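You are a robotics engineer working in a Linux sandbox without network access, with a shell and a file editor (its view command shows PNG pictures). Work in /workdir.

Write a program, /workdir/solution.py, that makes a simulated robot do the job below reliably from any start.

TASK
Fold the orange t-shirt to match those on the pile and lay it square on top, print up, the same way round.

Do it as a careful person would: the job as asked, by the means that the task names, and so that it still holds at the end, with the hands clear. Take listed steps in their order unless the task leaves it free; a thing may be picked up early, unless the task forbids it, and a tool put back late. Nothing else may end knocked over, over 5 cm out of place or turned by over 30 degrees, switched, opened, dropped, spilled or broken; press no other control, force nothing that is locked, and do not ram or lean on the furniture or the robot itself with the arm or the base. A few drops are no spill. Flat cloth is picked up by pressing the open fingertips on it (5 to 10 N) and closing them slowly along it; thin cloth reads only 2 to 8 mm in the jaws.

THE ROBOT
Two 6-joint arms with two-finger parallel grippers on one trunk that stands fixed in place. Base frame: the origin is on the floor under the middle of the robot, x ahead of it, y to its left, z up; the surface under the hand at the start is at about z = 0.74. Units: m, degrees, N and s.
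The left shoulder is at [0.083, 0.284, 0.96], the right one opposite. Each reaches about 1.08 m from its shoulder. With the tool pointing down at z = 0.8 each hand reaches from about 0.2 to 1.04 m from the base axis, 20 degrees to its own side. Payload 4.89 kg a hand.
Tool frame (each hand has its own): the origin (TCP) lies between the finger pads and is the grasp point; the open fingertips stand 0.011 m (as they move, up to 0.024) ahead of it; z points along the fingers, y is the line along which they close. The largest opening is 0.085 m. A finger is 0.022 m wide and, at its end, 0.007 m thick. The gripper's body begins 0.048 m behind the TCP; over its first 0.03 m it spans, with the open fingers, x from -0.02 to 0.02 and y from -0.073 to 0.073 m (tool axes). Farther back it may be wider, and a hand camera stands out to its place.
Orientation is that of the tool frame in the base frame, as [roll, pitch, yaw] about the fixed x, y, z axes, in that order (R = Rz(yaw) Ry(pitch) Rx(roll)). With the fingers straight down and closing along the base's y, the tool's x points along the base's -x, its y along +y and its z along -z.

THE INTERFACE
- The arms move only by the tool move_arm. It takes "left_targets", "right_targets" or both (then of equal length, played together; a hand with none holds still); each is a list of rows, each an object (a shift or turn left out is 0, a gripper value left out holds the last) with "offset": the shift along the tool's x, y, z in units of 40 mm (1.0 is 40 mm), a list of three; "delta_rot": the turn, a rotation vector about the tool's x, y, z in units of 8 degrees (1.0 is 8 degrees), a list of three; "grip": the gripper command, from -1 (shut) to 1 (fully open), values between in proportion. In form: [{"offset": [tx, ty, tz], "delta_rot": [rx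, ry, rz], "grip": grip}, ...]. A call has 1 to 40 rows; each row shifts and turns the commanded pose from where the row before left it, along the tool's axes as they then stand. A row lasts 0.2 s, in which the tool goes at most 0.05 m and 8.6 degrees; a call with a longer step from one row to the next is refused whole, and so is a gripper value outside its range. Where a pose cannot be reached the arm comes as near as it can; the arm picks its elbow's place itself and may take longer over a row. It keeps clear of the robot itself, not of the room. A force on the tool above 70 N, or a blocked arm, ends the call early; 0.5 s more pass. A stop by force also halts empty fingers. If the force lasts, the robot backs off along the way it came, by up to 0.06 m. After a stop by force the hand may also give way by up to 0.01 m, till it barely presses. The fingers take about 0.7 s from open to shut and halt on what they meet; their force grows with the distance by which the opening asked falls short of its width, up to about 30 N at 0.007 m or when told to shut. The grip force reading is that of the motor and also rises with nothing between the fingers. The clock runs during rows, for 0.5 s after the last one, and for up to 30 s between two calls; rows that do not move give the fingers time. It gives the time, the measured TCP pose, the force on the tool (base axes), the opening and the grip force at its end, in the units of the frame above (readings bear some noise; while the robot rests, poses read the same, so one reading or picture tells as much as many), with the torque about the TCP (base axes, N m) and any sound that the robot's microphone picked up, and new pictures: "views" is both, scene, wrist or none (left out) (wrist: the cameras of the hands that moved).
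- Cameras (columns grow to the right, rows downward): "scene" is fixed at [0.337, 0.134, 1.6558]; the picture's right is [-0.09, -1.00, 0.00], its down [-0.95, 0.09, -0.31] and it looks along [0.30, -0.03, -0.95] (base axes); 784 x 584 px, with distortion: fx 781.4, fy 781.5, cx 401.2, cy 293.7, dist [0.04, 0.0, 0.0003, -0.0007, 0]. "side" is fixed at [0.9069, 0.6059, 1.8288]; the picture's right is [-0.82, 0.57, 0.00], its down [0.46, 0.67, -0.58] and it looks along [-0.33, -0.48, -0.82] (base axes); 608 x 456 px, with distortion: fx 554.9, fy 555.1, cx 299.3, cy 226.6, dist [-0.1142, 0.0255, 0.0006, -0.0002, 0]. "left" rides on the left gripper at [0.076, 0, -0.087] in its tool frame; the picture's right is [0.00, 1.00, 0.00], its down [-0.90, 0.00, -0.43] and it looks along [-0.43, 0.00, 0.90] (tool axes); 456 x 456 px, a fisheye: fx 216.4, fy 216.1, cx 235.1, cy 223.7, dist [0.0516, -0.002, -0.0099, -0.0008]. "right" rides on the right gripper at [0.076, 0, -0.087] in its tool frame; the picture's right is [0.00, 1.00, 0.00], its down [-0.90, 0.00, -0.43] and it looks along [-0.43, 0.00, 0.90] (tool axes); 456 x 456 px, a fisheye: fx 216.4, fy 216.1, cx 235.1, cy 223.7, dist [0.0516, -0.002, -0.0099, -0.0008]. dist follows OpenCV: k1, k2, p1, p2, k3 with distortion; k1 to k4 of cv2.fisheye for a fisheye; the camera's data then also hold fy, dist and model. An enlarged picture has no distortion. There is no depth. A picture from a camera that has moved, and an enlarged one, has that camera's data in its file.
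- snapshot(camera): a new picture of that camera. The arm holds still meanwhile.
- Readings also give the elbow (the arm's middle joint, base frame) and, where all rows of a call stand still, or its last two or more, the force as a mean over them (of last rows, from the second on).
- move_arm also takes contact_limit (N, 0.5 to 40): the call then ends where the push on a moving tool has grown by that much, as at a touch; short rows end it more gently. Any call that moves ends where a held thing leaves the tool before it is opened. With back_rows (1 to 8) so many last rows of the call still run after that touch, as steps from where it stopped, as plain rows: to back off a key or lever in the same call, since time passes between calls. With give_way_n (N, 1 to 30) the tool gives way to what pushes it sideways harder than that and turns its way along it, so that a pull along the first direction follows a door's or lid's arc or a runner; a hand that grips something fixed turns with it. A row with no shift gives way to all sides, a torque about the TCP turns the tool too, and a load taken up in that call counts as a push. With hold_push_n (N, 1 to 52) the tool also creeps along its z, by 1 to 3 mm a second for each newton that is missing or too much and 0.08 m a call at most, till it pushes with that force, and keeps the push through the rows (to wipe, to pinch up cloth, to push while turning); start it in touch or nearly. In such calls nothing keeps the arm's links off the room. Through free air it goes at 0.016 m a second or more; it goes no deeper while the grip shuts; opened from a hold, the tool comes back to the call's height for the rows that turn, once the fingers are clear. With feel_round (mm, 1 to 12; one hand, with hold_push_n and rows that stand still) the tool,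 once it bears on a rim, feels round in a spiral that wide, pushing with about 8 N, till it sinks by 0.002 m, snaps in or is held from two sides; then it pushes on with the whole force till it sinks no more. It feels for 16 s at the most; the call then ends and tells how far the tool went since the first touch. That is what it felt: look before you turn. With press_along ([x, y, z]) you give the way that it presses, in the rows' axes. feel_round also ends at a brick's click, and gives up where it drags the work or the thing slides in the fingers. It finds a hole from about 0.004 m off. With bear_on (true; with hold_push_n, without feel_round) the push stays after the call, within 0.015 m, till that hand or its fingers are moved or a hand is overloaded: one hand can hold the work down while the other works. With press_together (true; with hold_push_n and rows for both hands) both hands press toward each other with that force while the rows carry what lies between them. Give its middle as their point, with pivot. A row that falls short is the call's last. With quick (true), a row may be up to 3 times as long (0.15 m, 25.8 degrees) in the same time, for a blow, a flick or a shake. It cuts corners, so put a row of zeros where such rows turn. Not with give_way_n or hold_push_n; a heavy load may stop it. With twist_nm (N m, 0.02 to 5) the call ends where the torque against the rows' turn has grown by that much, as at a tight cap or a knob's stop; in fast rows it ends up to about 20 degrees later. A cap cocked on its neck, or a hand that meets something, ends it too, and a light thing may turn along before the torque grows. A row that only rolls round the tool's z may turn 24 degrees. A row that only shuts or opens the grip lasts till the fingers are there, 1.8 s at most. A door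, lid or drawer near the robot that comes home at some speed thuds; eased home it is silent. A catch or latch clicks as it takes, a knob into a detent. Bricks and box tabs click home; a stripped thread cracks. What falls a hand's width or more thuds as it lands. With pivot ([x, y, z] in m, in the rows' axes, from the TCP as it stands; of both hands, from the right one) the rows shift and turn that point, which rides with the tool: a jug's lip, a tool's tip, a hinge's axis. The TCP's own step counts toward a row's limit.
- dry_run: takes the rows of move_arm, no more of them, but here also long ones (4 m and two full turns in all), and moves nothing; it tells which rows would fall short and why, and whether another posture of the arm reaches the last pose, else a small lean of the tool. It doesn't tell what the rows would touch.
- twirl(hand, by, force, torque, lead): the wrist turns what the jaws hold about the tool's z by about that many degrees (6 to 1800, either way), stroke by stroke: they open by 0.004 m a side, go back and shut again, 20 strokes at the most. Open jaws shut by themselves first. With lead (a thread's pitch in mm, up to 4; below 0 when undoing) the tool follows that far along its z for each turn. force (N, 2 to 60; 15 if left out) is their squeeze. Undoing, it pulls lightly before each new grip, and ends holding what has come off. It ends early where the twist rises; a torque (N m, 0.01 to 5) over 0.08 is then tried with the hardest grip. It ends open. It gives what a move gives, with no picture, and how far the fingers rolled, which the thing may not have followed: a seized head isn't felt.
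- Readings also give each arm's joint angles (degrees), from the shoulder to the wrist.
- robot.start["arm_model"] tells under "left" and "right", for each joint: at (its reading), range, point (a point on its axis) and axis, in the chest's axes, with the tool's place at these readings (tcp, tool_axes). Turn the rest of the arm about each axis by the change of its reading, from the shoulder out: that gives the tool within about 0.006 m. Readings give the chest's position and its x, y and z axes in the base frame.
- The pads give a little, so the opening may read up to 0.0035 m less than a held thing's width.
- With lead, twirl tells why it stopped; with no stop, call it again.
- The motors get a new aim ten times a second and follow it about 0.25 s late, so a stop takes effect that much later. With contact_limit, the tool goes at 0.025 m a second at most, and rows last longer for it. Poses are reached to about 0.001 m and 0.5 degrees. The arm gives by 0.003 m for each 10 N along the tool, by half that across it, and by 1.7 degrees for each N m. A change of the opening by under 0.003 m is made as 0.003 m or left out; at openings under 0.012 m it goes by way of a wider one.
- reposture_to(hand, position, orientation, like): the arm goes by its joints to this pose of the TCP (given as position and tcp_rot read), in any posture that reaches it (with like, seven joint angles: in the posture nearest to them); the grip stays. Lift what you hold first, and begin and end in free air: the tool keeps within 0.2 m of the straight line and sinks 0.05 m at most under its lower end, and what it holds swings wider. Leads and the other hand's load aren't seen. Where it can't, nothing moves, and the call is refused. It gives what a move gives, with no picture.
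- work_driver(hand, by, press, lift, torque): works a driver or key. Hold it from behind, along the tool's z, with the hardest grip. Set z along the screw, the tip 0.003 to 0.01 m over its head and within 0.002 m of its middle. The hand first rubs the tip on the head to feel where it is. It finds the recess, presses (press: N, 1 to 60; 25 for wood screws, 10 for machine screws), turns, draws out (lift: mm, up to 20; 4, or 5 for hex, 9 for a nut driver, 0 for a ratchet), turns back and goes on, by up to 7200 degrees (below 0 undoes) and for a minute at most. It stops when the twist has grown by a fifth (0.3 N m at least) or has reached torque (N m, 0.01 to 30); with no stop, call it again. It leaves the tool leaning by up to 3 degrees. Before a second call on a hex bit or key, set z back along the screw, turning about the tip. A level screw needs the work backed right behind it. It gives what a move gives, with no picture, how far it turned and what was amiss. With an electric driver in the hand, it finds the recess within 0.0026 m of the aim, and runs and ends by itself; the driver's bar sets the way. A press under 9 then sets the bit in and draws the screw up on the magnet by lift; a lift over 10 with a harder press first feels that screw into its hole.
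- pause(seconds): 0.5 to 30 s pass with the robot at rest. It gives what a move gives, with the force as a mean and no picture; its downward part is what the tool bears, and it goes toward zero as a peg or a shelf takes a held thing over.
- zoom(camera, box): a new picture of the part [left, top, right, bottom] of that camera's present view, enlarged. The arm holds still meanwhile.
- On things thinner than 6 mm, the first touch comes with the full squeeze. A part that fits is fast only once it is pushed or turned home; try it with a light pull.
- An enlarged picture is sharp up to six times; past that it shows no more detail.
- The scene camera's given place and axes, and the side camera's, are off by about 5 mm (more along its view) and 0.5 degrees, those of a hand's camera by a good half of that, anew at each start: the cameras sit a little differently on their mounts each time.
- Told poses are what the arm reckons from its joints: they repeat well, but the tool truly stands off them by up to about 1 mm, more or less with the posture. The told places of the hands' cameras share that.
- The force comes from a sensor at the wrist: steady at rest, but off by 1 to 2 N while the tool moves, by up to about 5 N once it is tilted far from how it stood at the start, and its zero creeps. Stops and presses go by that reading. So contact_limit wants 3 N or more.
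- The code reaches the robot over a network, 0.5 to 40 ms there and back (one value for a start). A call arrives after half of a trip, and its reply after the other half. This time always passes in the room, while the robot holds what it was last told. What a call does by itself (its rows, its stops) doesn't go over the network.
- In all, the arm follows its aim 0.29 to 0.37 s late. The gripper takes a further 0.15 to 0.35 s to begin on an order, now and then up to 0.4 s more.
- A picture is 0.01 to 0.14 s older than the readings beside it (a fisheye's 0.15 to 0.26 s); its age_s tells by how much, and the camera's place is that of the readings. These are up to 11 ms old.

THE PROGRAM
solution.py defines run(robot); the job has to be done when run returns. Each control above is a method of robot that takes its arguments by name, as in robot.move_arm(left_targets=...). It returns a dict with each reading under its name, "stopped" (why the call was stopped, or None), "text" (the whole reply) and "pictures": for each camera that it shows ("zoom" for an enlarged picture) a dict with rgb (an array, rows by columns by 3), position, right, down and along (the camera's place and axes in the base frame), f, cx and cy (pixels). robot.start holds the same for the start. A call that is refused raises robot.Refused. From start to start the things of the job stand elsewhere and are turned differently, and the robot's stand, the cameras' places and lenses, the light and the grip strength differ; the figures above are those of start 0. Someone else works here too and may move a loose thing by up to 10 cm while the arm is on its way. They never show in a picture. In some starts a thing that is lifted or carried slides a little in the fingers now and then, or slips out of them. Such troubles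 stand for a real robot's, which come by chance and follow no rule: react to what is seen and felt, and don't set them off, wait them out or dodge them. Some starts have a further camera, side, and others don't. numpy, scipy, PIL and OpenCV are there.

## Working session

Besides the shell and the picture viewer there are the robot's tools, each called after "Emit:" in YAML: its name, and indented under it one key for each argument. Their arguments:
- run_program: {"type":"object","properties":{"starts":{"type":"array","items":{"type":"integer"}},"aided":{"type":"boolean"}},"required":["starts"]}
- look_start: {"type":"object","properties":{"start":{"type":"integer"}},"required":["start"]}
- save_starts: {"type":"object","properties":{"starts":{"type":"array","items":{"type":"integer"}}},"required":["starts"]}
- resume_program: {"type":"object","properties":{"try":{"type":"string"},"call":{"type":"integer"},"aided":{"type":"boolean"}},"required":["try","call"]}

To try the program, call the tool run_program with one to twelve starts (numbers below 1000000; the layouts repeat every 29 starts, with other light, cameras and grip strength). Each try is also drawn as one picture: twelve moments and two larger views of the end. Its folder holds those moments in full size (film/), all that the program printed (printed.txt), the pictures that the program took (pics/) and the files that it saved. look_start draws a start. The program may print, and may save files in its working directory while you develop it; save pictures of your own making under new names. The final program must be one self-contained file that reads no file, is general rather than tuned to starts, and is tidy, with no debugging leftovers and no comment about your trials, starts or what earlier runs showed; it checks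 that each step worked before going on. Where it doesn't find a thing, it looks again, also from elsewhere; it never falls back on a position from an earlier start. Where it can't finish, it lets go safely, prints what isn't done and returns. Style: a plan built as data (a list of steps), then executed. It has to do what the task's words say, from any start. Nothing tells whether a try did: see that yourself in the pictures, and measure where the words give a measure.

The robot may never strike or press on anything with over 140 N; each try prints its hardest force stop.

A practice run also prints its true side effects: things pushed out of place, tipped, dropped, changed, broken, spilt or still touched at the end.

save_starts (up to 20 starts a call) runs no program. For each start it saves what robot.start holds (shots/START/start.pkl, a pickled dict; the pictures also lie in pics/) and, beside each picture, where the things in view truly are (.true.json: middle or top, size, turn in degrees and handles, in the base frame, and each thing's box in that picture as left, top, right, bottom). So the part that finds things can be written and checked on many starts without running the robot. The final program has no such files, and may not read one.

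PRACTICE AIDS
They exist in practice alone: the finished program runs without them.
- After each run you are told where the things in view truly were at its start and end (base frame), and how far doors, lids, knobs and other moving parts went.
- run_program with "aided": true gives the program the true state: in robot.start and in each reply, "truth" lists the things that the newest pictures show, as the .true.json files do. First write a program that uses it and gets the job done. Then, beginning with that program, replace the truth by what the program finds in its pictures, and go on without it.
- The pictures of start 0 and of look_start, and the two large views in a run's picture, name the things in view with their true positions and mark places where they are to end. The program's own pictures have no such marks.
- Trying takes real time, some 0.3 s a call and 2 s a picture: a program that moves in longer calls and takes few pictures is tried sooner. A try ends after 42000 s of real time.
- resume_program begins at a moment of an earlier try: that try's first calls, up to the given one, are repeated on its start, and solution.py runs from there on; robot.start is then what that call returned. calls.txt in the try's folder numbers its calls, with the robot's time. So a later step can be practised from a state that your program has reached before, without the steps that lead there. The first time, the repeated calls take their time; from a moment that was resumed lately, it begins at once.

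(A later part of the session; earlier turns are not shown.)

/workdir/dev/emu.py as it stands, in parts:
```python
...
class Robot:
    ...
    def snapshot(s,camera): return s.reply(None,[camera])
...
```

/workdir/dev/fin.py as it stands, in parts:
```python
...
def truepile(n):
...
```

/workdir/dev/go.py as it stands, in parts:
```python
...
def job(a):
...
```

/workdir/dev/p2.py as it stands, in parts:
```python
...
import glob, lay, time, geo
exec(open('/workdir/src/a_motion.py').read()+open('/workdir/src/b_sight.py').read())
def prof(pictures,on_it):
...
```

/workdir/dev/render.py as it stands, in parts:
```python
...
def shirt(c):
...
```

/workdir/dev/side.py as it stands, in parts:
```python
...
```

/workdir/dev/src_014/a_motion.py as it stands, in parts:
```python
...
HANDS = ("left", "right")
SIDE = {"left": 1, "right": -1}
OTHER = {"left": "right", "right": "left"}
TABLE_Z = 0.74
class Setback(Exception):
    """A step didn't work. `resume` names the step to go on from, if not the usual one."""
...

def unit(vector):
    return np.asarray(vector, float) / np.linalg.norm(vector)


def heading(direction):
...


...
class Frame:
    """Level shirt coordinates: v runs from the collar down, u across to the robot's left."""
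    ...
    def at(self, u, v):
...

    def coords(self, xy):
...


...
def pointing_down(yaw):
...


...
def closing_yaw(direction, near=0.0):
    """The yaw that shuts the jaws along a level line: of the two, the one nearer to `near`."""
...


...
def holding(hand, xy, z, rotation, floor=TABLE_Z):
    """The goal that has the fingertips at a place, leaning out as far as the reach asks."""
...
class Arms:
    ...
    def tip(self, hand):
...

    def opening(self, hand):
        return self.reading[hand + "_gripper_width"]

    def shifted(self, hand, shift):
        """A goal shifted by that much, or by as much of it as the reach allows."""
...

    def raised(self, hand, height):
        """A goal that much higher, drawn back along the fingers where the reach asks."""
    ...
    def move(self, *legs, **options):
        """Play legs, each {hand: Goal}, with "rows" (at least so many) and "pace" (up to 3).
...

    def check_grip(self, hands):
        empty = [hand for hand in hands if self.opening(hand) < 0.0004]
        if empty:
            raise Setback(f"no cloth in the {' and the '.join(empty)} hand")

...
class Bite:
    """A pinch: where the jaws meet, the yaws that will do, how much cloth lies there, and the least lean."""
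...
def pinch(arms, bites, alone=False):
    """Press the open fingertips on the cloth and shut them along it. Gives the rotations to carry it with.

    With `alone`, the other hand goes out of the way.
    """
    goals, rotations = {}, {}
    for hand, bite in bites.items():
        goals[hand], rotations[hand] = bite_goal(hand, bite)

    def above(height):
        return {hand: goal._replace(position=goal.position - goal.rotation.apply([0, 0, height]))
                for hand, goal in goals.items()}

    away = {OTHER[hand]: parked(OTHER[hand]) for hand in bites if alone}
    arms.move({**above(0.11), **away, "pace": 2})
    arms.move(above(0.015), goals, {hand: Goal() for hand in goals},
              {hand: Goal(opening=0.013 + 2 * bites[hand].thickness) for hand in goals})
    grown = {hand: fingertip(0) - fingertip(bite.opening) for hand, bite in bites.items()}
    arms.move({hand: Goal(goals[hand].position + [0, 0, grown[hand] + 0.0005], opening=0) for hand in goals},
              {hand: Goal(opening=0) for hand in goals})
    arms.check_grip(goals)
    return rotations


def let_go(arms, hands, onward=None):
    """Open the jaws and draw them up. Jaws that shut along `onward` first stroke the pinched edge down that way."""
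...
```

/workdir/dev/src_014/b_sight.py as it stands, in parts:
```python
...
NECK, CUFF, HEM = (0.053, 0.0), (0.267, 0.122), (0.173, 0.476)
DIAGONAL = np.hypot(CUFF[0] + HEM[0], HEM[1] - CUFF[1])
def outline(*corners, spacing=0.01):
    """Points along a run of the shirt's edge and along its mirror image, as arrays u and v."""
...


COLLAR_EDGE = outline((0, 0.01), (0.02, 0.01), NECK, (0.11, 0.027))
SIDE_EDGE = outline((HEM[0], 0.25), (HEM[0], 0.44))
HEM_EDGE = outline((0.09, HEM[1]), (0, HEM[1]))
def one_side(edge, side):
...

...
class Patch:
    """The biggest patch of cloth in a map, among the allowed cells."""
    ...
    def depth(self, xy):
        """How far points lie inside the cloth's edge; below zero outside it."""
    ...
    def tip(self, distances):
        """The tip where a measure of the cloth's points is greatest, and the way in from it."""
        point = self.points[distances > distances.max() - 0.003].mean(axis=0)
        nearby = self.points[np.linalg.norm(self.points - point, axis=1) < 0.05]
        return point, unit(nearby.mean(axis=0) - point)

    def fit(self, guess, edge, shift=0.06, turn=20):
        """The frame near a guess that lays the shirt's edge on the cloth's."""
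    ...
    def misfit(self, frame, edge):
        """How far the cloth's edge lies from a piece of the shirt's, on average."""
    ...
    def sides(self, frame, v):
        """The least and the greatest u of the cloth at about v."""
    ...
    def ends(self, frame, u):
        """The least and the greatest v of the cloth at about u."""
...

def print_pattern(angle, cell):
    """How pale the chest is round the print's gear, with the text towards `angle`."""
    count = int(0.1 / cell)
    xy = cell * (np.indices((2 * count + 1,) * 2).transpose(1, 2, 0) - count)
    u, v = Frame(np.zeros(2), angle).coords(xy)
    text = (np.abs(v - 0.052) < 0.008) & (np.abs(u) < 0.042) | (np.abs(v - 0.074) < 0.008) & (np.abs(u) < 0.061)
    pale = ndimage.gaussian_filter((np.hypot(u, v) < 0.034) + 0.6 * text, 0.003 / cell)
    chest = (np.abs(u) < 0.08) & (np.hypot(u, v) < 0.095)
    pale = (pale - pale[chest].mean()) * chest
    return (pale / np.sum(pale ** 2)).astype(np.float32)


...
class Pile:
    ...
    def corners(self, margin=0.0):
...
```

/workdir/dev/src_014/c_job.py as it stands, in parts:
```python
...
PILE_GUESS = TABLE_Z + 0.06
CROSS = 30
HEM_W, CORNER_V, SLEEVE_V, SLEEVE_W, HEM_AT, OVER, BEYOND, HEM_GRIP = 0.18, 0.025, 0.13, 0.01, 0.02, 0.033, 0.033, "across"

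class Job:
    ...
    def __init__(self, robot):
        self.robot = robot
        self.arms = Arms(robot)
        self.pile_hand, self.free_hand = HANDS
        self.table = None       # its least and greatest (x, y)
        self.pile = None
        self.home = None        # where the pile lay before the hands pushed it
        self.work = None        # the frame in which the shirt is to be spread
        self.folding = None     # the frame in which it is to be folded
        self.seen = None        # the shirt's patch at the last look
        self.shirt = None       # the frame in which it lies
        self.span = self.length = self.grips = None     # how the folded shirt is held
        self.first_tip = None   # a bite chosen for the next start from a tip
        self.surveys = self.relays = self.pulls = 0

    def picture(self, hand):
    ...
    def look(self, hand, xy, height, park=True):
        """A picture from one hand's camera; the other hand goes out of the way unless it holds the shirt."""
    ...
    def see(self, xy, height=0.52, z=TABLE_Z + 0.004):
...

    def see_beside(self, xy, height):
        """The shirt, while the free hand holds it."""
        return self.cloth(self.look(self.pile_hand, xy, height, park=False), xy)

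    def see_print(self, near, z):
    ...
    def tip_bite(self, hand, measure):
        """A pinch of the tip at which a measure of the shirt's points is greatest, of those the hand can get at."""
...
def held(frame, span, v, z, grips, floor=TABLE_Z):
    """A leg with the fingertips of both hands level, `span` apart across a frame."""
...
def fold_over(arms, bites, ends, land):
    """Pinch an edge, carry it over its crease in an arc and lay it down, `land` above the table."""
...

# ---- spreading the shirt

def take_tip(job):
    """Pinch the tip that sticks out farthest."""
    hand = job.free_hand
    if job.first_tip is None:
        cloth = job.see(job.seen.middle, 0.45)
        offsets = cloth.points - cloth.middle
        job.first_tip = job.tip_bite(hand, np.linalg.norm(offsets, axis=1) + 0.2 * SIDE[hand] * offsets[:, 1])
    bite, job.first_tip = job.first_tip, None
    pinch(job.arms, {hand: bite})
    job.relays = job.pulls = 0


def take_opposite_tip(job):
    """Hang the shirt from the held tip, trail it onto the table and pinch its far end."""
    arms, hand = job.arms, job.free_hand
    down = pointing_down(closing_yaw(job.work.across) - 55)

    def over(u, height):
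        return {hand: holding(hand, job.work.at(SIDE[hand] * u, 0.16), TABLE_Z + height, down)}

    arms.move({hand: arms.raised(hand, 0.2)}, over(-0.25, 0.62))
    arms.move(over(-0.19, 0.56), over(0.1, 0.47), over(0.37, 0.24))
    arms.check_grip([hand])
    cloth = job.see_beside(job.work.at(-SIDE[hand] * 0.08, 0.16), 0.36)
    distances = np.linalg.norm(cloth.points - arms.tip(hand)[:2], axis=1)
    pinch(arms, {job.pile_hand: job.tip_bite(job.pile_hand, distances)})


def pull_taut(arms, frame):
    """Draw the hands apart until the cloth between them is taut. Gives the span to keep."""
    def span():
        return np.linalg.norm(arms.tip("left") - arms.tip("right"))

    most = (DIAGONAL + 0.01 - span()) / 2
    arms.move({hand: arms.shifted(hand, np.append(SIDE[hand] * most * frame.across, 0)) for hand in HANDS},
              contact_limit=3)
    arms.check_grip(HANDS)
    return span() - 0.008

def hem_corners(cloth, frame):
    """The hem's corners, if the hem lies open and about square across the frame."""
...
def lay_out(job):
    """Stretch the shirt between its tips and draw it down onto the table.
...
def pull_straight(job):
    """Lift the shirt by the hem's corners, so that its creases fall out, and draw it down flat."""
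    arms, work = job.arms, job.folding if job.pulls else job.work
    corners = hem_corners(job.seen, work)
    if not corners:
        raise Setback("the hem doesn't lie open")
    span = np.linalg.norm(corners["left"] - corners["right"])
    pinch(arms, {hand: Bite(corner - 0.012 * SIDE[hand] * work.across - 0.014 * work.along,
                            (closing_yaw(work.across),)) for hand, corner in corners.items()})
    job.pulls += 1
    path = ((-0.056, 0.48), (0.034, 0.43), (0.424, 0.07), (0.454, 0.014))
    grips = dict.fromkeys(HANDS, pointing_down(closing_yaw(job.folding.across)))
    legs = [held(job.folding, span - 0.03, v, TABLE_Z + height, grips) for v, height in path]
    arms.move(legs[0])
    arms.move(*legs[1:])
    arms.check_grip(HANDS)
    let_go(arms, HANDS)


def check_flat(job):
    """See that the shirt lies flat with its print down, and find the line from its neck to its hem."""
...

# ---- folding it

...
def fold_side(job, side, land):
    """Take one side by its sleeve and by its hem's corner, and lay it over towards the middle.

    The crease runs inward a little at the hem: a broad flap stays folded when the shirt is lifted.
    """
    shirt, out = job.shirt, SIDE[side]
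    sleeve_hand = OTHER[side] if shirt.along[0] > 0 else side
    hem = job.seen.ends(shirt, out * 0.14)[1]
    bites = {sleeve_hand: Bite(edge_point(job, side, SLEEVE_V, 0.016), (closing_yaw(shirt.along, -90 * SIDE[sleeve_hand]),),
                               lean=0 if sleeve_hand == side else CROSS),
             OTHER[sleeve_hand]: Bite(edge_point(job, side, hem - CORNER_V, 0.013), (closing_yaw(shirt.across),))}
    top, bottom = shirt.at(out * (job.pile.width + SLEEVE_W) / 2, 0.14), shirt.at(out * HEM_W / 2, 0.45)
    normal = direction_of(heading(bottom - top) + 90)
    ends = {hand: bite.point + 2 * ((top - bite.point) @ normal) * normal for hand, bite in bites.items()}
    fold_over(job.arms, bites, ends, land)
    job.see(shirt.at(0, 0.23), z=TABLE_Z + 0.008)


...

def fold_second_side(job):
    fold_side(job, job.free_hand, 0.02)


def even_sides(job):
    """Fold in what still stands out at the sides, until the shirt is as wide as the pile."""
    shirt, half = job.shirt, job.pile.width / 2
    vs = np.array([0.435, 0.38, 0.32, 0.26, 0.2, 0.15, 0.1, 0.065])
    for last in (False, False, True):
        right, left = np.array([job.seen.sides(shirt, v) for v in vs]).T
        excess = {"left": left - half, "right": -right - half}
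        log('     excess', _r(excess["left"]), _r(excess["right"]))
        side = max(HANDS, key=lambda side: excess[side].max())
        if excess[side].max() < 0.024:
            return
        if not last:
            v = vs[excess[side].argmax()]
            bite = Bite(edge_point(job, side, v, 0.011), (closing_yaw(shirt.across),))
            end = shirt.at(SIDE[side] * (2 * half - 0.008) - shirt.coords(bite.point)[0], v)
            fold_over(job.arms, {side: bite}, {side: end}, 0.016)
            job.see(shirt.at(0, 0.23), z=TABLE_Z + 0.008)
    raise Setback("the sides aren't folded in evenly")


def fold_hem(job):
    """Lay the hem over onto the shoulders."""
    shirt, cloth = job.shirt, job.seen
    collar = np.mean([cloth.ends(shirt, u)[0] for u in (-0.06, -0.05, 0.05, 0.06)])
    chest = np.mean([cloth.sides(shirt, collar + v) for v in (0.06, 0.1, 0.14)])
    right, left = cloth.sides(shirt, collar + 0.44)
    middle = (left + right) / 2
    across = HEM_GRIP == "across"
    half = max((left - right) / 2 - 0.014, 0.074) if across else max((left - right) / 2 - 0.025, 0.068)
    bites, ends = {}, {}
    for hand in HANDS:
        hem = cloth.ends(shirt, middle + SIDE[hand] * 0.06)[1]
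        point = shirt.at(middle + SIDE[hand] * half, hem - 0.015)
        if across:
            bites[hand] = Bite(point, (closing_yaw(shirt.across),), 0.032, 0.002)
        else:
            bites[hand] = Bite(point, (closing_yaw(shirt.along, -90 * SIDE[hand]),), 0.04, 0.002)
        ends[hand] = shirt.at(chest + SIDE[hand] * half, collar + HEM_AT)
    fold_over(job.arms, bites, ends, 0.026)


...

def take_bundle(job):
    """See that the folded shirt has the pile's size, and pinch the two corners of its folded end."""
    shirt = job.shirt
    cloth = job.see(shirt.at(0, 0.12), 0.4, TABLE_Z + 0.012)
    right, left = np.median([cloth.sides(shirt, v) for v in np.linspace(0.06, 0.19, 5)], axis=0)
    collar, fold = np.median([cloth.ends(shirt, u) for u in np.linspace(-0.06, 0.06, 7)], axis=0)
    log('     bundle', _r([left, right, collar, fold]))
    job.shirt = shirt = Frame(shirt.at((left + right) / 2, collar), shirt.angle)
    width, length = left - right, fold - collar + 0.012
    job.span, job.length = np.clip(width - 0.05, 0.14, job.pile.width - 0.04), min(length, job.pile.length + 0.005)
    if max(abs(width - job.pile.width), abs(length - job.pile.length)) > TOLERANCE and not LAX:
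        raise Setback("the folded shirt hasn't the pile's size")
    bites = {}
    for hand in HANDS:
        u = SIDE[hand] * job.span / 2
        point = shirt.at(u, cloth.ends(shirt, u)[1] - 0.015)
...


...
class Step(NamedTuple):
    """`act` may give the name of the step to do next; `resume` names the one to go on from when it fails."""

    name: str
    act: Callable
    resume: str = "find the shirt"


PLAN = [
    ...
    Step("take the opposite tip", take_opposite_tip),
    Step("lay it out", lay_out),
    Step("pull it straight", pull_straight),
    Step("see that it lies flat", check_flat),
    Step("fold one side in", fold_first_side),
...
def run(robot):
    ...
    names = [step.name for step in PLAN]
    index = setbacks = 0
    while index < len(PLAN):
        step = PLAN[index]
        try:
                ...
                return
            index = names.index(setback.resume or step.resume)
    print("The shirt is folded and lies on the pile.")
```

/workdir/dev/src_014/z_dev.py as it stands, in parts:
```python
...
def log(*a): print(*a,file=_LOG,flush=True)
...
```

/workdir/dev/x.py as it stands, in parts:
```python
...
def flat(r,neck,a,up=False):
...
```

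View /workdir/view/b.jpg

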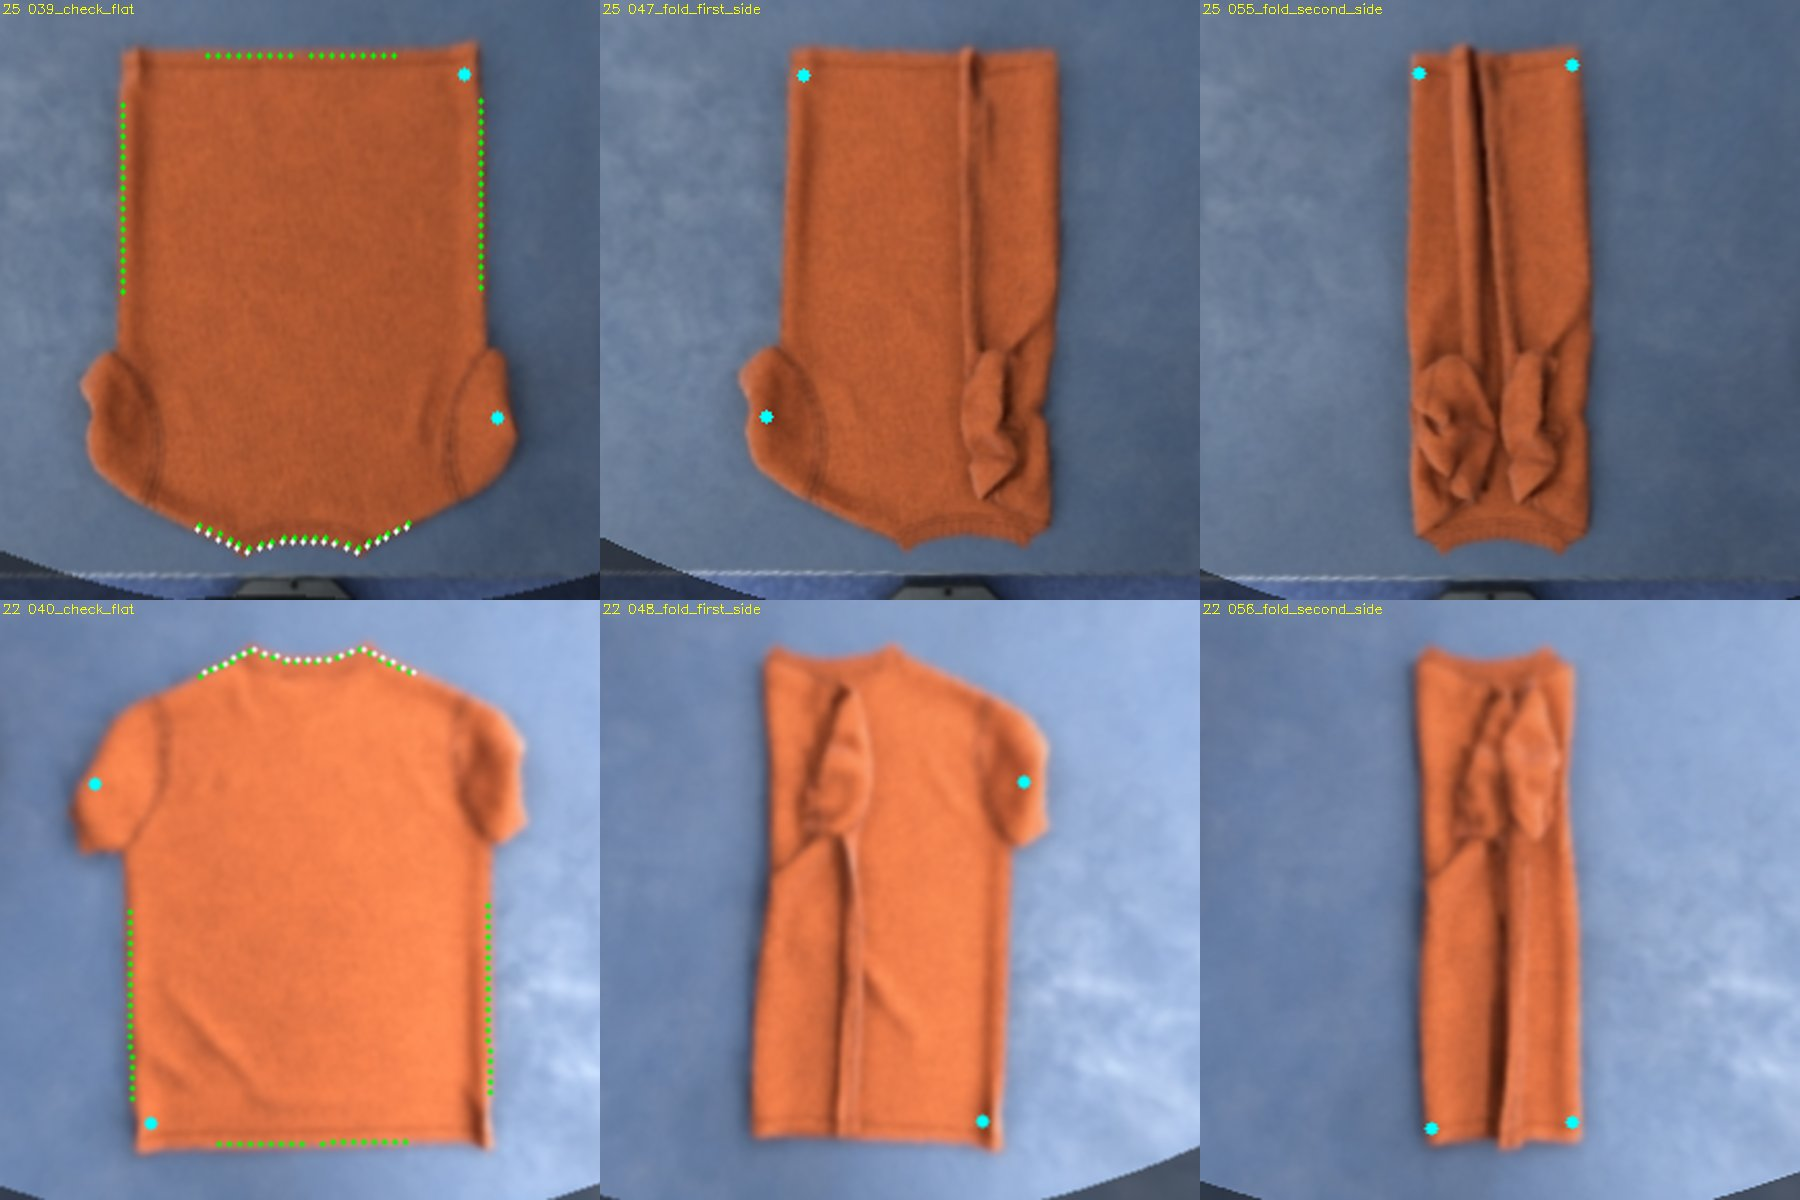

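View /workdir/view/a.jpg

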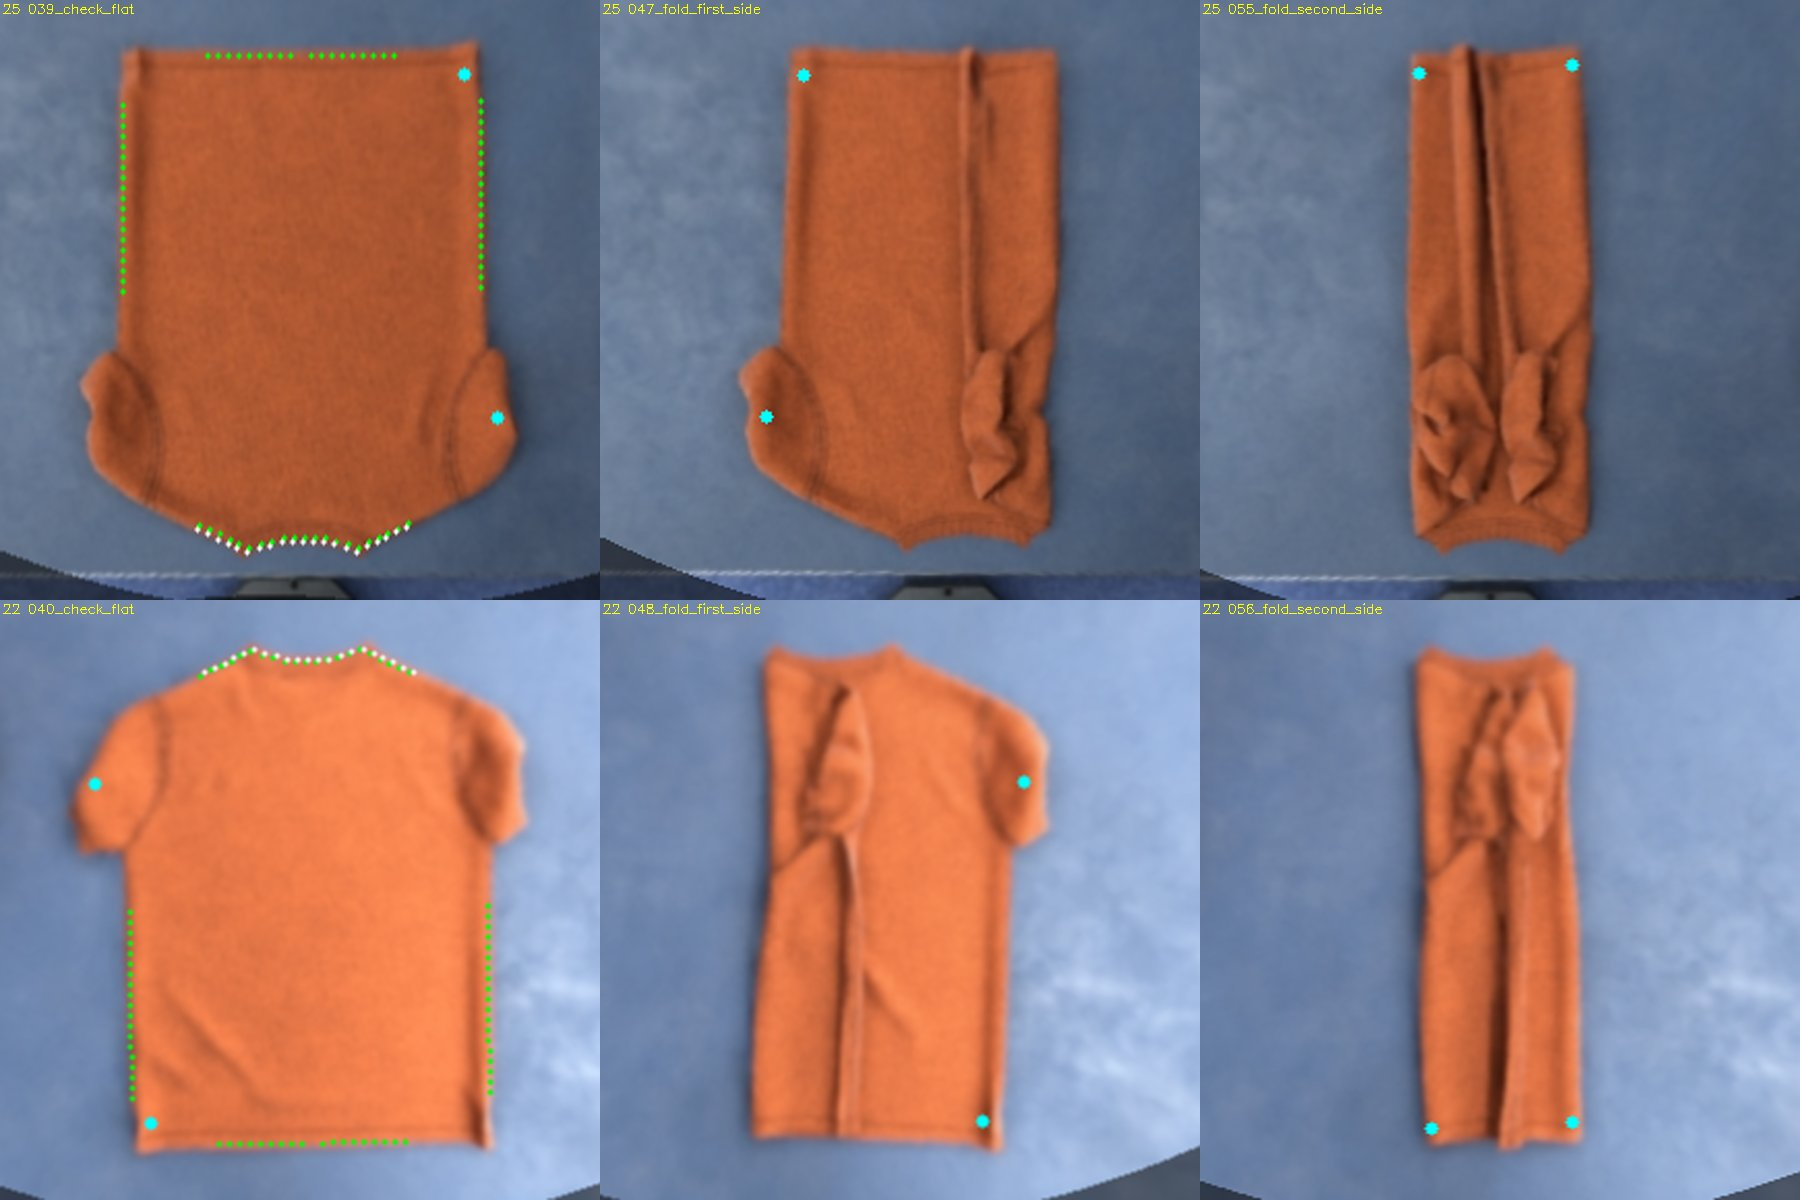

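```bash
cd /workdir; sed -i "s/m=re.search(r'pile (\\\\\[.\*?\\\\\])',L)/m=re.search(r'\\\\]\\\\] pile (\\\\[.*?\\\\])',L)/" dev/side.py; grep -n "m=re" dev/side.py | cut -c1-140
python3 - <<'E'
s=open('/workdir/src/c_job.py').read()
s=s.replace("""    legs = [held(job.folding, span - 0.03, v, TABLE_Z + height, grips) for v, height in path]
    arms.move(legs[0])
""","""    legs = [held(job.folding, span - 0.03, v, TABLE_Z + height, grips) for v, height in path]
    if DOUBLE:
        arms.move(held(job.folding, span - 0.03, 0.34, TABLE_Z + 0.49, grips))
        arms.move(*[held(job.folding, span - 0.03, v, TABLE_Z + height, grips) for v, height in ((0.26, 0.43), (-0.02, DOUBLE))])
    arms.move(legs[0])
""").replace("CROSS = 30","CROSS, DOUBLE = 30, 0")
open('/workdir/src/c_job.py','w').write(s)
E
rm -rf /tmp/e/*; time python3 dev/go.py "dict(setbacks=0,lenient=('evenly','square','flat on'),extra=('emuflat',),survey='place',first='lay it out',stop='fold_first_side')" 3:1 3:1:DOUBLE=.15 3:0 3:0:DOUBLE=.15 3:2 3:2:DOUBLE=.15 2>&1 | cut -c1-200; grep -l Traceback /tmp/e/*/log.txt; python3 - <<'E'
import glob,cv2,numpy as np
r=[]
for d in sorted(glob.glob('/tmp/e/*')):
    F=sorted(glob.glob(d+'/m*lay_out.png')+glob.glob(d+'/m*check_flat.png'))[-2:]
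    ims=[cv2.resize(cv2.imread(f)[45:-45,45:-45],(300,300)) for f in F]; ims+=[ims[0]*0]*(2-len(ims))
    cv2.putText(ims[0],d[7:],(2,12),0,.5,(0,255,255),1); r.append(np.vstack(ims))
cv2.imwrite('/workdir/view/a.jpg',np.hstack(r))
E
```

```text
5:  d,fs=a.split(':'); D=f'/workdir/runs/{d}'; L=open(D+'/log.txt').read(); m=re.search(r'\]\] pile (\[.*?\])',L); P=np.array(eval(m[1])+[.8
3:1 awake 26 t 43 box [-0.677 -0.271 -0.213  0.229]

3:1:DOUBLE=.15 awake 30 t 47 box [-0.653 -0.271 -0.207  0.229]

3:0 awake 26 t 43 box [-0.682 -0.27  -0.172  0.231]

3:0:DOUBLE=.15 awake 30 t 47 box [-0.683 -0.263 -0.175  0.238]

3:2 awake 26 t 43 box [-0.657 -0.27  -0.164  0.234]

3:2:DOUBLE=.15 awake 30 t 47 box [-0.66  -0.27  -0.164  0.233]

real	2m49.678s
user	5m6.765s
sys	0m0.960s
```

View /workdir/view/a.jpg

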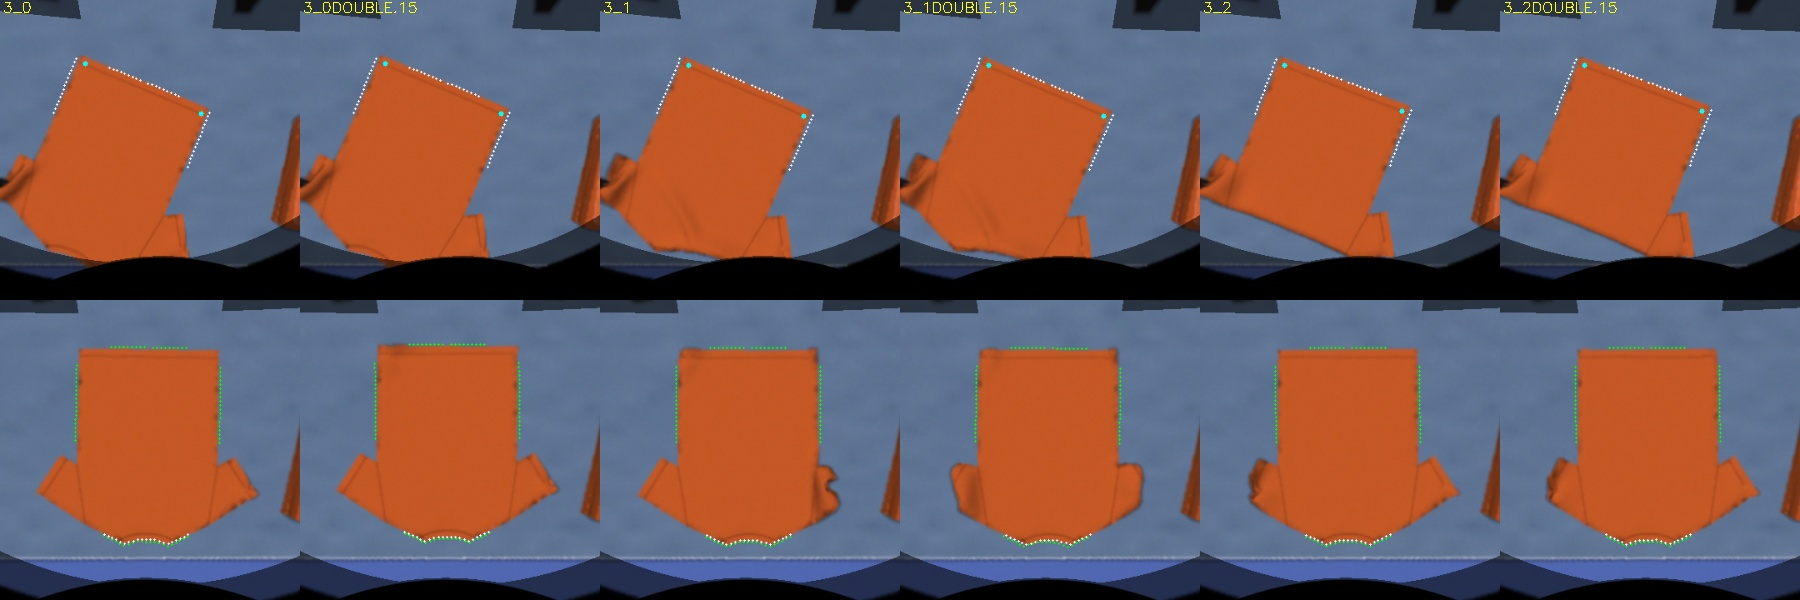

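```bash
cd /workdir; python3 - <<'E'
import re
p='/workdir/src/c_job.py'; s=open(p).read()
a=s.index('# ---- spreading the shirt'); b=s.index('# ---- folding it')
s=s[:a]+'''# ---- spreading the shirt

def take_tip(job):
    """Pinch the tip that sticks out farthest, unless the hem lies open already."""
    hand = job.free_hand
    cloth = job.see(job.seen.middle, 0.45)
    job.corners = hem_corners(cloth)
    if job.corners and job.pulls < MAX_PULLS:
        return "pull it straight"
    offsets = cloth.points - cloth.middle
    pinch(job.arms, {hand: job.tip_bite(hand, np.linalg.norm(offsets, axis=1) + 0.2 * SIDE[hand] * offsets[:, 1])})
    job.lays = job.pulls = 0
    return None


def take_opposite_tip(job):
    """Hang the shirt from the held tip, trail it onto the table and pinch its far end."""
    arms, hand = job.arms, job.free_hand
    down = pointing_down(closing_yaw(job.work.across) - 55)

    def over(u, height):
        return {hand: holding(hand, job.work.at(SIDE[hand] * u, 0.16), TABLE_Z + height, down)}

    arms.move({hand: arms.raised(hand, 0.2)}, over(-0.25, 0.62))
    arms.move(over(-0.19, 0.56), over(0.1, 0.47), over(0.37, 0.24))
    arms.check_grip([hand])
    middle = job.work.at(-SIDE[hand] * 0.08, 0.16)
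    cloth = job.cloth(job.look(job.pile_hand, middle, 0.36, park=False), middle)
    distances = np.linalg.norm(cloth.points - arms.tip(hand)[:2], axis=1)
    pinch(arms, {job.pile_hand: job.tip_bite(job.pile_hand, distances)})


def lay_out(job):
    """Stretch the shirt between the held tips and draw it down onto the table."""
    arms, work = job.arms, job.work
    yaw = closing_yaw(work.across)
    grips = {job.pile_hand: pointing_down(yaw), job.free_hand: pointing_down(yaw - 90)}
    high = TABLE_Z + 0.39
    start = next((v for v in np.arange(0.45, 0.3, -0.01) if all(held(work, 0.54, v, high, grips).values())), 0.3)
    arms.move({hand: arms.raised(hand, 0.12) for hand in HANDS},
              held(work, np.clip(arms.span(), 0.22, 0.47), start, high, grips))
    apart = np.append((DIAGONAL + 0.01 - arms.span()) / 2 * work.across, 0)
    arms.move({hand: arms.shifted(hand, SIDE[hand] * apart) for hand in HANDS}, contact_limit=3)
    arms.check_grip(HANDS)
    path = ((start - 0.1, 0.305, 0.008), (0.1, 0.07, 0.008), (0.07, 0.016, 0.02))
    arms.move(*[held(work, arms.span() - slack, v, TABLE_Z + height, grips) for v, height, slack in path])
    arms.check_grip(HANDS)
    let_go(arms, HANDS)
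    job.lays += 1


def see_hem(job):
    """See that the hem lies open. If the shirt lies doubled instead, take its loose tip and the crease's far end."""
    cloth = job.see(job.work.at(0, 0.24))
    job.corners = hem_corners(cloth)
    if job.corners:
        return None
    if job.lays >= MAX_LAYS:
        raise Setback("the shirt hasn't come open", "take a tip")
    u, v = job.work.coords(cloth.points)
    hand = "left" if u[v.argmax()] > 0 else "right"
    outward = SIDE[hand] * u
    pinch(job.arms, {hand: job.tip_bite(hand, v + 0.3 * outward),
                     OTHER[hand]: job.tip_bite(OTHER[hand], -outward - 0.5 * v)})
    return "lay it out"


def take_hem(job):
    """Pinch the hem's corners. Gives the span to hold them at."""
    hem = job.corners["left"][0] - job.corners["right"][0]
    yaws = closing_yaw(hem, heading(hem) - 90), closing_yaw(hem[::-1] * (1, -1))
    pinch(job.arms, {hand: Bite(corner + 0.018 * inward, yaws) for hand, (corner, inward) in job.corners.items()})
    return min(np.linalg.norm(hem), 2 * HEM[0]) - SLACK


def pull_straight(job):
    """Lift the shirt by the hem's corners, so that its creases fall out, and draw it down flat.

    It is laid the other way for a moment first: the sleeves then droop upward and fall open.
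    """
    arms, span = job.arms, take_hem(job)
    job.pulls += 1
    grips = dict.fromkeys(HANDS, pointing_down(closing_yaw(job.folding.across)))

    def along(*path, pace=1):
        arms.move(*[{**held(job.folding, span, v, TABLE_Z + height, grips), "pace": pace} for v, height in path])

    if DOUBLE:
        along((0.36, 0.49))
        along((0.28, 0.43), (-0.02, DOUBLE))
    along((-0.056, 0.48))
    along((0.034, 0.43), (0.424, 0.07), (0.454, 0.014), pace=PACE)
    arms.check_grip(HANDS)
    let_go(arms, HANDS)


def swap_corners(job):
    """Turn the hem a quarter round and lay it down there, so that each hand can take the other's corner."""
    arms, span, side = job.arms, take_hem(job), SIDE[job.free_hand]
    middle = np.array([max(0.62, job.table[0, 0] + 0.2), job.folding.at(0, 0.24)[1] / 2])
    for turn, y, height in ((0, 0.1, 0.48), (45, 0.15, 0.48), (90, 0.15, 0.48), (90, -0.06, 0.08), (90, -0.1, 0.014)):
        frame = Frame(middle + (0, side * y), -side * turn * 0.999)
        arms.move(held(frame, span, 0, TABLE_Z + height, dict.fromkeys(HANDS, pointing_down(frame.angle))))
    arms.check_grip(HANDS)
    places = {OTHER[hand]: arms.tip(hand)[:2] for hand in HANDS}
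    let_go(arms, HANDS)
    cloth = job.see(middle)
    outside = {hand: place + 0.1 * (unit(place - frame.origin) - (0, side)) for hand, place in places.items()}
    job.corners = {hand: cloth.tip(-np.linalg.norm(cloth.points - outside[hand], axis=1)) for hand in HANDS}


def check_flat(job):
    """See that the shirt lies flat with its print down, and find the line from its neck to its hem."""
    cloth = job.see(job.folding.at(0, 0.23))
    edges = [COLLAR_EDGE, one_side(SIDE_EDGE, 1), one_side(SIDE_EDGE, -1), HEM_EDGE]
    body = cloth.fit(job.folding, np.hstack(edges))
    print_up = cloth.print_area > 0.002
    if not print_up and max(cloth.misfit(body, edge) for edge in edges) < 0.015:
        neck = cloth.fit(body, COLLAR_EDGE, 0.02, 8).origin
        job.shirt = Frame(neck, heading(body.at(0, HEM[1]) - neck))
        return None
    job.corners = hem_corners(cloth)
    if not job.corners or job.pulls >= MAX_PULLS:
        raise Setback("the shirt doesn't lie flat with its print down", "take a tip")
    if print_up:
        swap_corners(job)
    return "pull it straight"


'''+s[b:]
s=s.replace("CROSS, DOUBLE = 30, 0","CROSS, DOUBLE, PACE, SLACK, MAX_LAYS, MAX_PULLS = 30, 0.15, 1, 0.03, 2, 3")
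s=s.replace("= 0.18, 0.025, 0.13, 0.01, 0.02,","= 0.215, 0.025, 0.135, 0.06, 0.02,")
s=s.replace("""        self.first_tip = None   # a bite chosen for the next start from a tip
        self.surveys = self.relays = self.pulls = 0
""","""        self.corners = None     # for each hand, a corner of the hem and the way in from it
        self.surveys = self.lays = self.pulls = 0
""")
s=s.replace('''    def see_beside(self, xy, height):
        """The shirt, while the free hand holds it."""
        return self.cloth(self.look(self.pile_hand, xy, height, park=False), xy)
''','''    def see_folds(self):
        return self.see(self.shirt.at(0, 0.23), z=TABLE_Z + 0.007)
''')
s=s.replace("""    hem = job.seen.ends(shirt, out * 0.14)[1]
""","""    hem = job.see_folds().ends(shirt, out * 0.14)[1]
""").replace("""    fold_over(job.arms, bites, ends, land)
    job.see(shirt.at(0, 0.23), z=TABLE_Z + 0.008)
""","""    fold_over(job.arms, bites, ends, land)
""").replace("""        right, left = np.array([job.seen.sides(shirt, v) for v in vs]).T
""","""        cloth = job.see_folds()
        right, left = np.array([cloth.sides(shirt, v) for v in vs]).T
""").replace("""            job.see(shirt.at(0, 0.23), z=TABLE_Z + 0.008)
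""","").replace("shirt, cloth = job.shirt, job.seen","shirt, cloth = job.shirt, job.see_folds()")
s=s.replace("max((left - right) / 2 - 0.014, 0.074) if across else max((left - right) / 2 - 0.025, 0.068)","max((left - right) / 2 - (0.014 if across else 0.025), 0.066)")
s=s.replace('''    Step("lay it out", lay_out),
''','''    Step("lay it out", lay_out),
    Step("see that the hem lies open", see_hem),
''')
for n in ('fold_first_side','fold_second_side','even_sides','fold_hem','take_bundle'): s=s.replace(f', {n}),',f', {n}, again=True),')
s=s.replace('''    """`act` may give the name of the step to do next; `resume` names the one to go on from when it fails."""
''','''    """`act` may give the name of the step to do next; `resume` names the one to go on from when it fails.

    With `again`, the step itself gets a second go after a pinch that caught nothing.
    """
''').replace('''    resume: str = "find the shirt"
''','''    resume: str = "find the shirt"
    again: bool = False
''')
s=s.replace("""    index = setbacks = 0
""","""    index = setbacks = 0
    failed = None
""").replace("""            index = names.index(setback.resume or step.resume)
""","""            if not (step.again and isinstance(setback, Miss) and step is not failed):
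                index = names.index(setback.resume or step.resume)
            failed = step
""")
open(p,'w').write(s)

p='/workdir/src/a_motion.py'; s=open(p).read()
s=s.replace('''def unit(vector):''','''class Miss(Setback):
    """A pinch caught nothing, so the cloth lies as it lay."""


def unit(vector):''')
s=s.replace('''    def check_grip(self, hands):''','''    def check_grip(self, hands, trouble=Setback):''').replace('''            raise Setback(f"no cloth in the''','''            raise trouble(f"no cloth in the''').replace("arms.check_grip(goals)","arms.check_grip(goals, Miss)")
s=s.replace('''    def opening(self, hand):''','''    def span(self):
        return np.linalg.norm(self.tip("left") - self.tip("right"))

    def opening(self, hand):''')
open(p,'w').write(s)

p='/workdir/src/b_sight.py'; s=open(p).read()
s=s.replace('''        point = self.points[distances > distances.max() - 0.003].mean(axis=0)
        nearby = self.points[np.linalg.norm(self.points - point, axis=1) < 0.05]
        return point, unit(nearby.mean(axis=0) - point)
''','''        nearby = np.linalg.norm(self.points - self.points[distances.argmax()], axis=1) < 0.05
        point = self.points[nearby & (distances > distances.max() - 0.003)].mean(axis=0)
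        return point, unit(self.points[nearby].mean(axis=0) - point)
''')
s=s.replace('''def print_pattern(angle, cell):''','''def hem_corners(cloth):
    """The hem's corners, each with the way in from it, for the hand on its side; None unless the hem lies open."""
    edge = np.hstack([outline((HEM[0], HEM[1] - 0.15), HEM), HEM_EDGE])
    fits = []
    for angle in range(0, 360, 30):
        frame = Frame(cloth.middle, angle)
        u, v = frame.coords(cloth.points)
        hem = np.percentile(v, 96)
        fits.append(cloth.fit(Frame(frame.at(u[v > hem - 0.15].mean(), hem - HEM[1]), angle), edge))
    body = min(fits, key=lambda frame: cloth.misfit(frame, edge))
    if cloth.misfit(body, edge) > 0.009:
        return None
    u, v = body.coords(cloth.points)
    return {hand: cloth.tip((v + SIDE[hand] * u) * (v > HEM[1] - 0.06)) for hand in HANDS}


def print_pattern(angle, cell):''')
open(p,'w').write(s)
E
cat dev/h1.py | head -30; grep -n "snapshot\|  tee\|== \|area" runs/014_start7/log.txt | sed -n 8,24p | cut -c1-170; ls runs/014_start7/pics | head -20 | tr '\n' ' '
```

```text
import sys,glob,json,re,cv2,numpy as np
g={}; exec(''.join(open(f'/workdir/src/{f}.py').read() for f in ('a_motion','b_sight','c_job')),g); globals().update(g)
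def load(f):
    p=json.load(open(f[:-4]+'.json')); p['rgb']=cv2.imread(f)[...,::-1]; return p
def cases(R,steps):
    for d in sorted(glob.glob(f'/workdir/runs/{R}_start*')):
        L=open(d+'/log.txt').read(); m=re.search(r'work (\[.*?\]) (-?\d+) .*table .* pile (\[.*?\]) (-?\d+) (\[.*?\])',L)
        work=Frame(np.array(eval(m[1])),int(m[2])); pile=Pile(Frame(np.array(eval(m[3])),int(m[4])),*eval(m[5]))
        for f in sorted(glob.glob(d+'/m*.png')):
            n=int(f.split('/m')[-1][:3])
            if not any(s in f for s in steps): continue
            P=[x for k in (n+1,n) for x in glob.glob(d+f'/pics/{k:03d}_*.png') if 'left' in x or 'right' in x]
            if not P: continue
            pl=Map(load(P[0]),work.at(0,.23),.45,TABLE_Z+.004)
            try: yield f.split('runs/')[1],work,Patch(pl,~pl.cover(pile.corners(.012),pile.top))
            except Setback: pass
if __name__=='__main__':
  for R in ('010','011'):
    for name,work,cloth in cases(R,('spread','pull_straight','lay_out')):
        out=[]
        for turn in (0,180):
            fr=Frame(work.at(0,.46*(turn>0)),work.angle+turn)
            sides=outline((HEM[0],HEM[1]-.15),HEM)
            edge=np.hstack([sides,HEM_EDGE]); hem=np.percentile(fr.coords(cloth.points)[1],98)
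            body,_=cloth.fit(Frame(fr.at(0,hem-HEM[1]),fr.angle),edge)
            out.append('%.3f'%cloth.misfit(body,edge)+' '+' '.join('%.3f'%cloth.misfit(body,e) for e in (one_side(sides,1),one_side(sides,-1),HEM_EDGE)))
        print(name,'area %.3f print %.4f'%(cloth.area,cloth.print_area),' | '.join(out))
15:#7 snapshot {'camera': 'right'}
16:     tee [[0.731, -0.039, 0.746], [0.741, 0.014, 0.742], [0.796, -0.028, 0.741], [0.728, 0.139, 0.747]] [0.802, 0.05, 0.742] 0.82
20:     area 0.0396 print 0.0004 [0.772, -0.01]
22:== take_tip
24:#9 snapshot {'camera': 'left'}
25:     tee [[0.731, -0.039, 0.746], [0.741, 0.014, 0.742], [0.796, -0.028, 0.741], [0.728, 0.139, 0.747]] [0.802, 0.05, 0.742] 0.82
26:     area 0.0370 print 0.0006 [0.771, -0.003]
31:== take_opposite_tip
36:#17 snapshot {'camera': 'right'}
37:     tee [[0.74, 0.237, 0.761], [0.734, 0.124, 0.743], [0.769, 0.093, 0.741], [0.747, 0.432, 0.988]] [0.746, 0.325, 0.757] 0.998
38:     area 0.0520 print 0.0060 [0.739, 0.268]
43:== lay_out
50:#27 snapshot {'camera': 'right'}
51:     tee [[0.965, 0.209, 0.742], [0.935, -0.128, 0.743], [0.65, -0.178, 0.742], [0.651, 0.309, 0.764]] [0.758, 0.068, 0.746] 0.774
52:     area 0.1242 print 0.0000 [0.785, 0.048]
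57:== pull_straight
68:== check_flat
000_left.json 000_left.png 000_right.json 000_right.png 000_scene.json 000_scene.png 000_side.json 000_side.png 002_left.json 002_left.png 003_right.json 003_right.png 005_right.json 005_right.png 008_right.json 008_right.png 011_left.json 011_left.png 013_scene.json 013_scene.png 
```

```bash
cd /workdir; cat > dev/h4.py <<'E'
import sys,time; sys.path.insert(0,'/workdir/dev'); from h1 import *
class M(Map):
    def __init__(s,f):
        s.rgb=cv2.medianBlur(cv2.imread(f),5)[::-1,::-1,::-1].astype('f4'); s.cell=.002; s.corner=np.zeros(2); n=len(s.rgb)
        s.xy=s.cell*np.indices((n,n)).transpose(1,2,0); r,g_,b=s.rgb.transpose(2,0,1); s.orange=((r-b)/(r+g_+b+20)>.17)&(g_>b); s.seen=np.ones((n,n),bool)
def maps(R,steps):
    for d in sorted(glob.glob(f'/workdir/runs/{R}_start*')):
        L=open(d+'/log.txt').read()
        for f in sorted(glob.glob(d+'/m*.png')):
            if not any(s in f for s in steps): continue
            n=int(f.split('/m')[-1][:3]); m=re.search(rf'#{n} snapshot.*\n +tee (\[\[.*\]\]) (\[.*?\]).*\n(?: +truepile.*\n)* +area \S+ print \S+ (\[.*\])',L)
            if not m: continue
            c=Patch(M(f)); yield f,c,np.array(eval(m[1]))[:,:2]-eval(m[3])+c.middle
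if __name__=='__main__':
  n=0; ims=[]
  for R in sys.argv[1:]:
    for f,c,T in maps(R,('lay_out','check_flat','take_tip','see_hem','fold_first')):
        t=time.time(); k=hem_corners(c); t=time.time()-t; n+=1
        opened=abs(np.linalg.norm(T[0]-T[1])-.346)<.025 and max(c.depth(T[:2]))<.015
        e=k and max(np.linalg.norm(T[:2]-k[h][0],axis=1).min() for h in HANDS)
        if (k and e>.025) or (opened and not k):
            print(f[14:],'open' if opened else '-',e); im=cv2.resize(cv2.imread(f),(250,250)); ims.append(im)
            for p,col in [(q,(0,0,0)) for q in T[:2]]+[(k[h][0],(255,255,255)) for h in HANDS if k]: cv2.circle(im,tuple(int(250-x/.9*250) for x in p[::-1]),3,col,-1)
  print(n,t); ims+=[ims[0]*0]*(-len(ims)%7); cv2.imwrite('/workdir/view/a.jpg',np.vstack([np.hstack(ims[i:i+7]) for i in range(0,len(ims),7)]))
E
python3 dev/h4.py 012 013 014
```

```text
012_start0/m007_take_tip.png - 0.17698449548560505
012_start13/m026_lay_out.png open None
012_start19/m007_take_tip.png - 0.11791752651619918
012_start24/m007_take_tip.png - 0.11216394431798922
012_start26/m007_take_tip.png - 0.18148566752507078
012_start4/m007_take_tip.png - 0.1228574302538888
012_start9/m007_take_tip.png - 0.12623788171561975
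013_start1/m009_take_tip.png - 0.11414134873797309
013_start17/m009_take_tip.png - 0.13210143371162372
013_start23/m009_take_tip.png - 0.13240499363760078
013_start27/m009_take_tip.png - 0.12792131458576184
013_start7/m027_lay_out.png open 0.33635247641045374
014_start1/m009_take_tip.png - 0.11524780294048331
014_start1/m083_lay_out.png - 0.25483468045287044
014_start1/m125_lay_out.png - 0.2920955497128319
014_start10/m095_lay_out.png - 0.25715218726513317
014_start12/m027_lay_out.png open 0.34831594223855544
014_start17/m009_take_tip.png - 0.1332025513046225
014_start2/m135_lay_out.png - 0.14356970025382335
014_start27/m009_take_tip.png - 0.1771491713804087
014_start27/m027_lay_out.png open 0.3319714438608885
014_start7/m115_lay_out.png - 0.1602516945778701
156 0.24146056175231934
```

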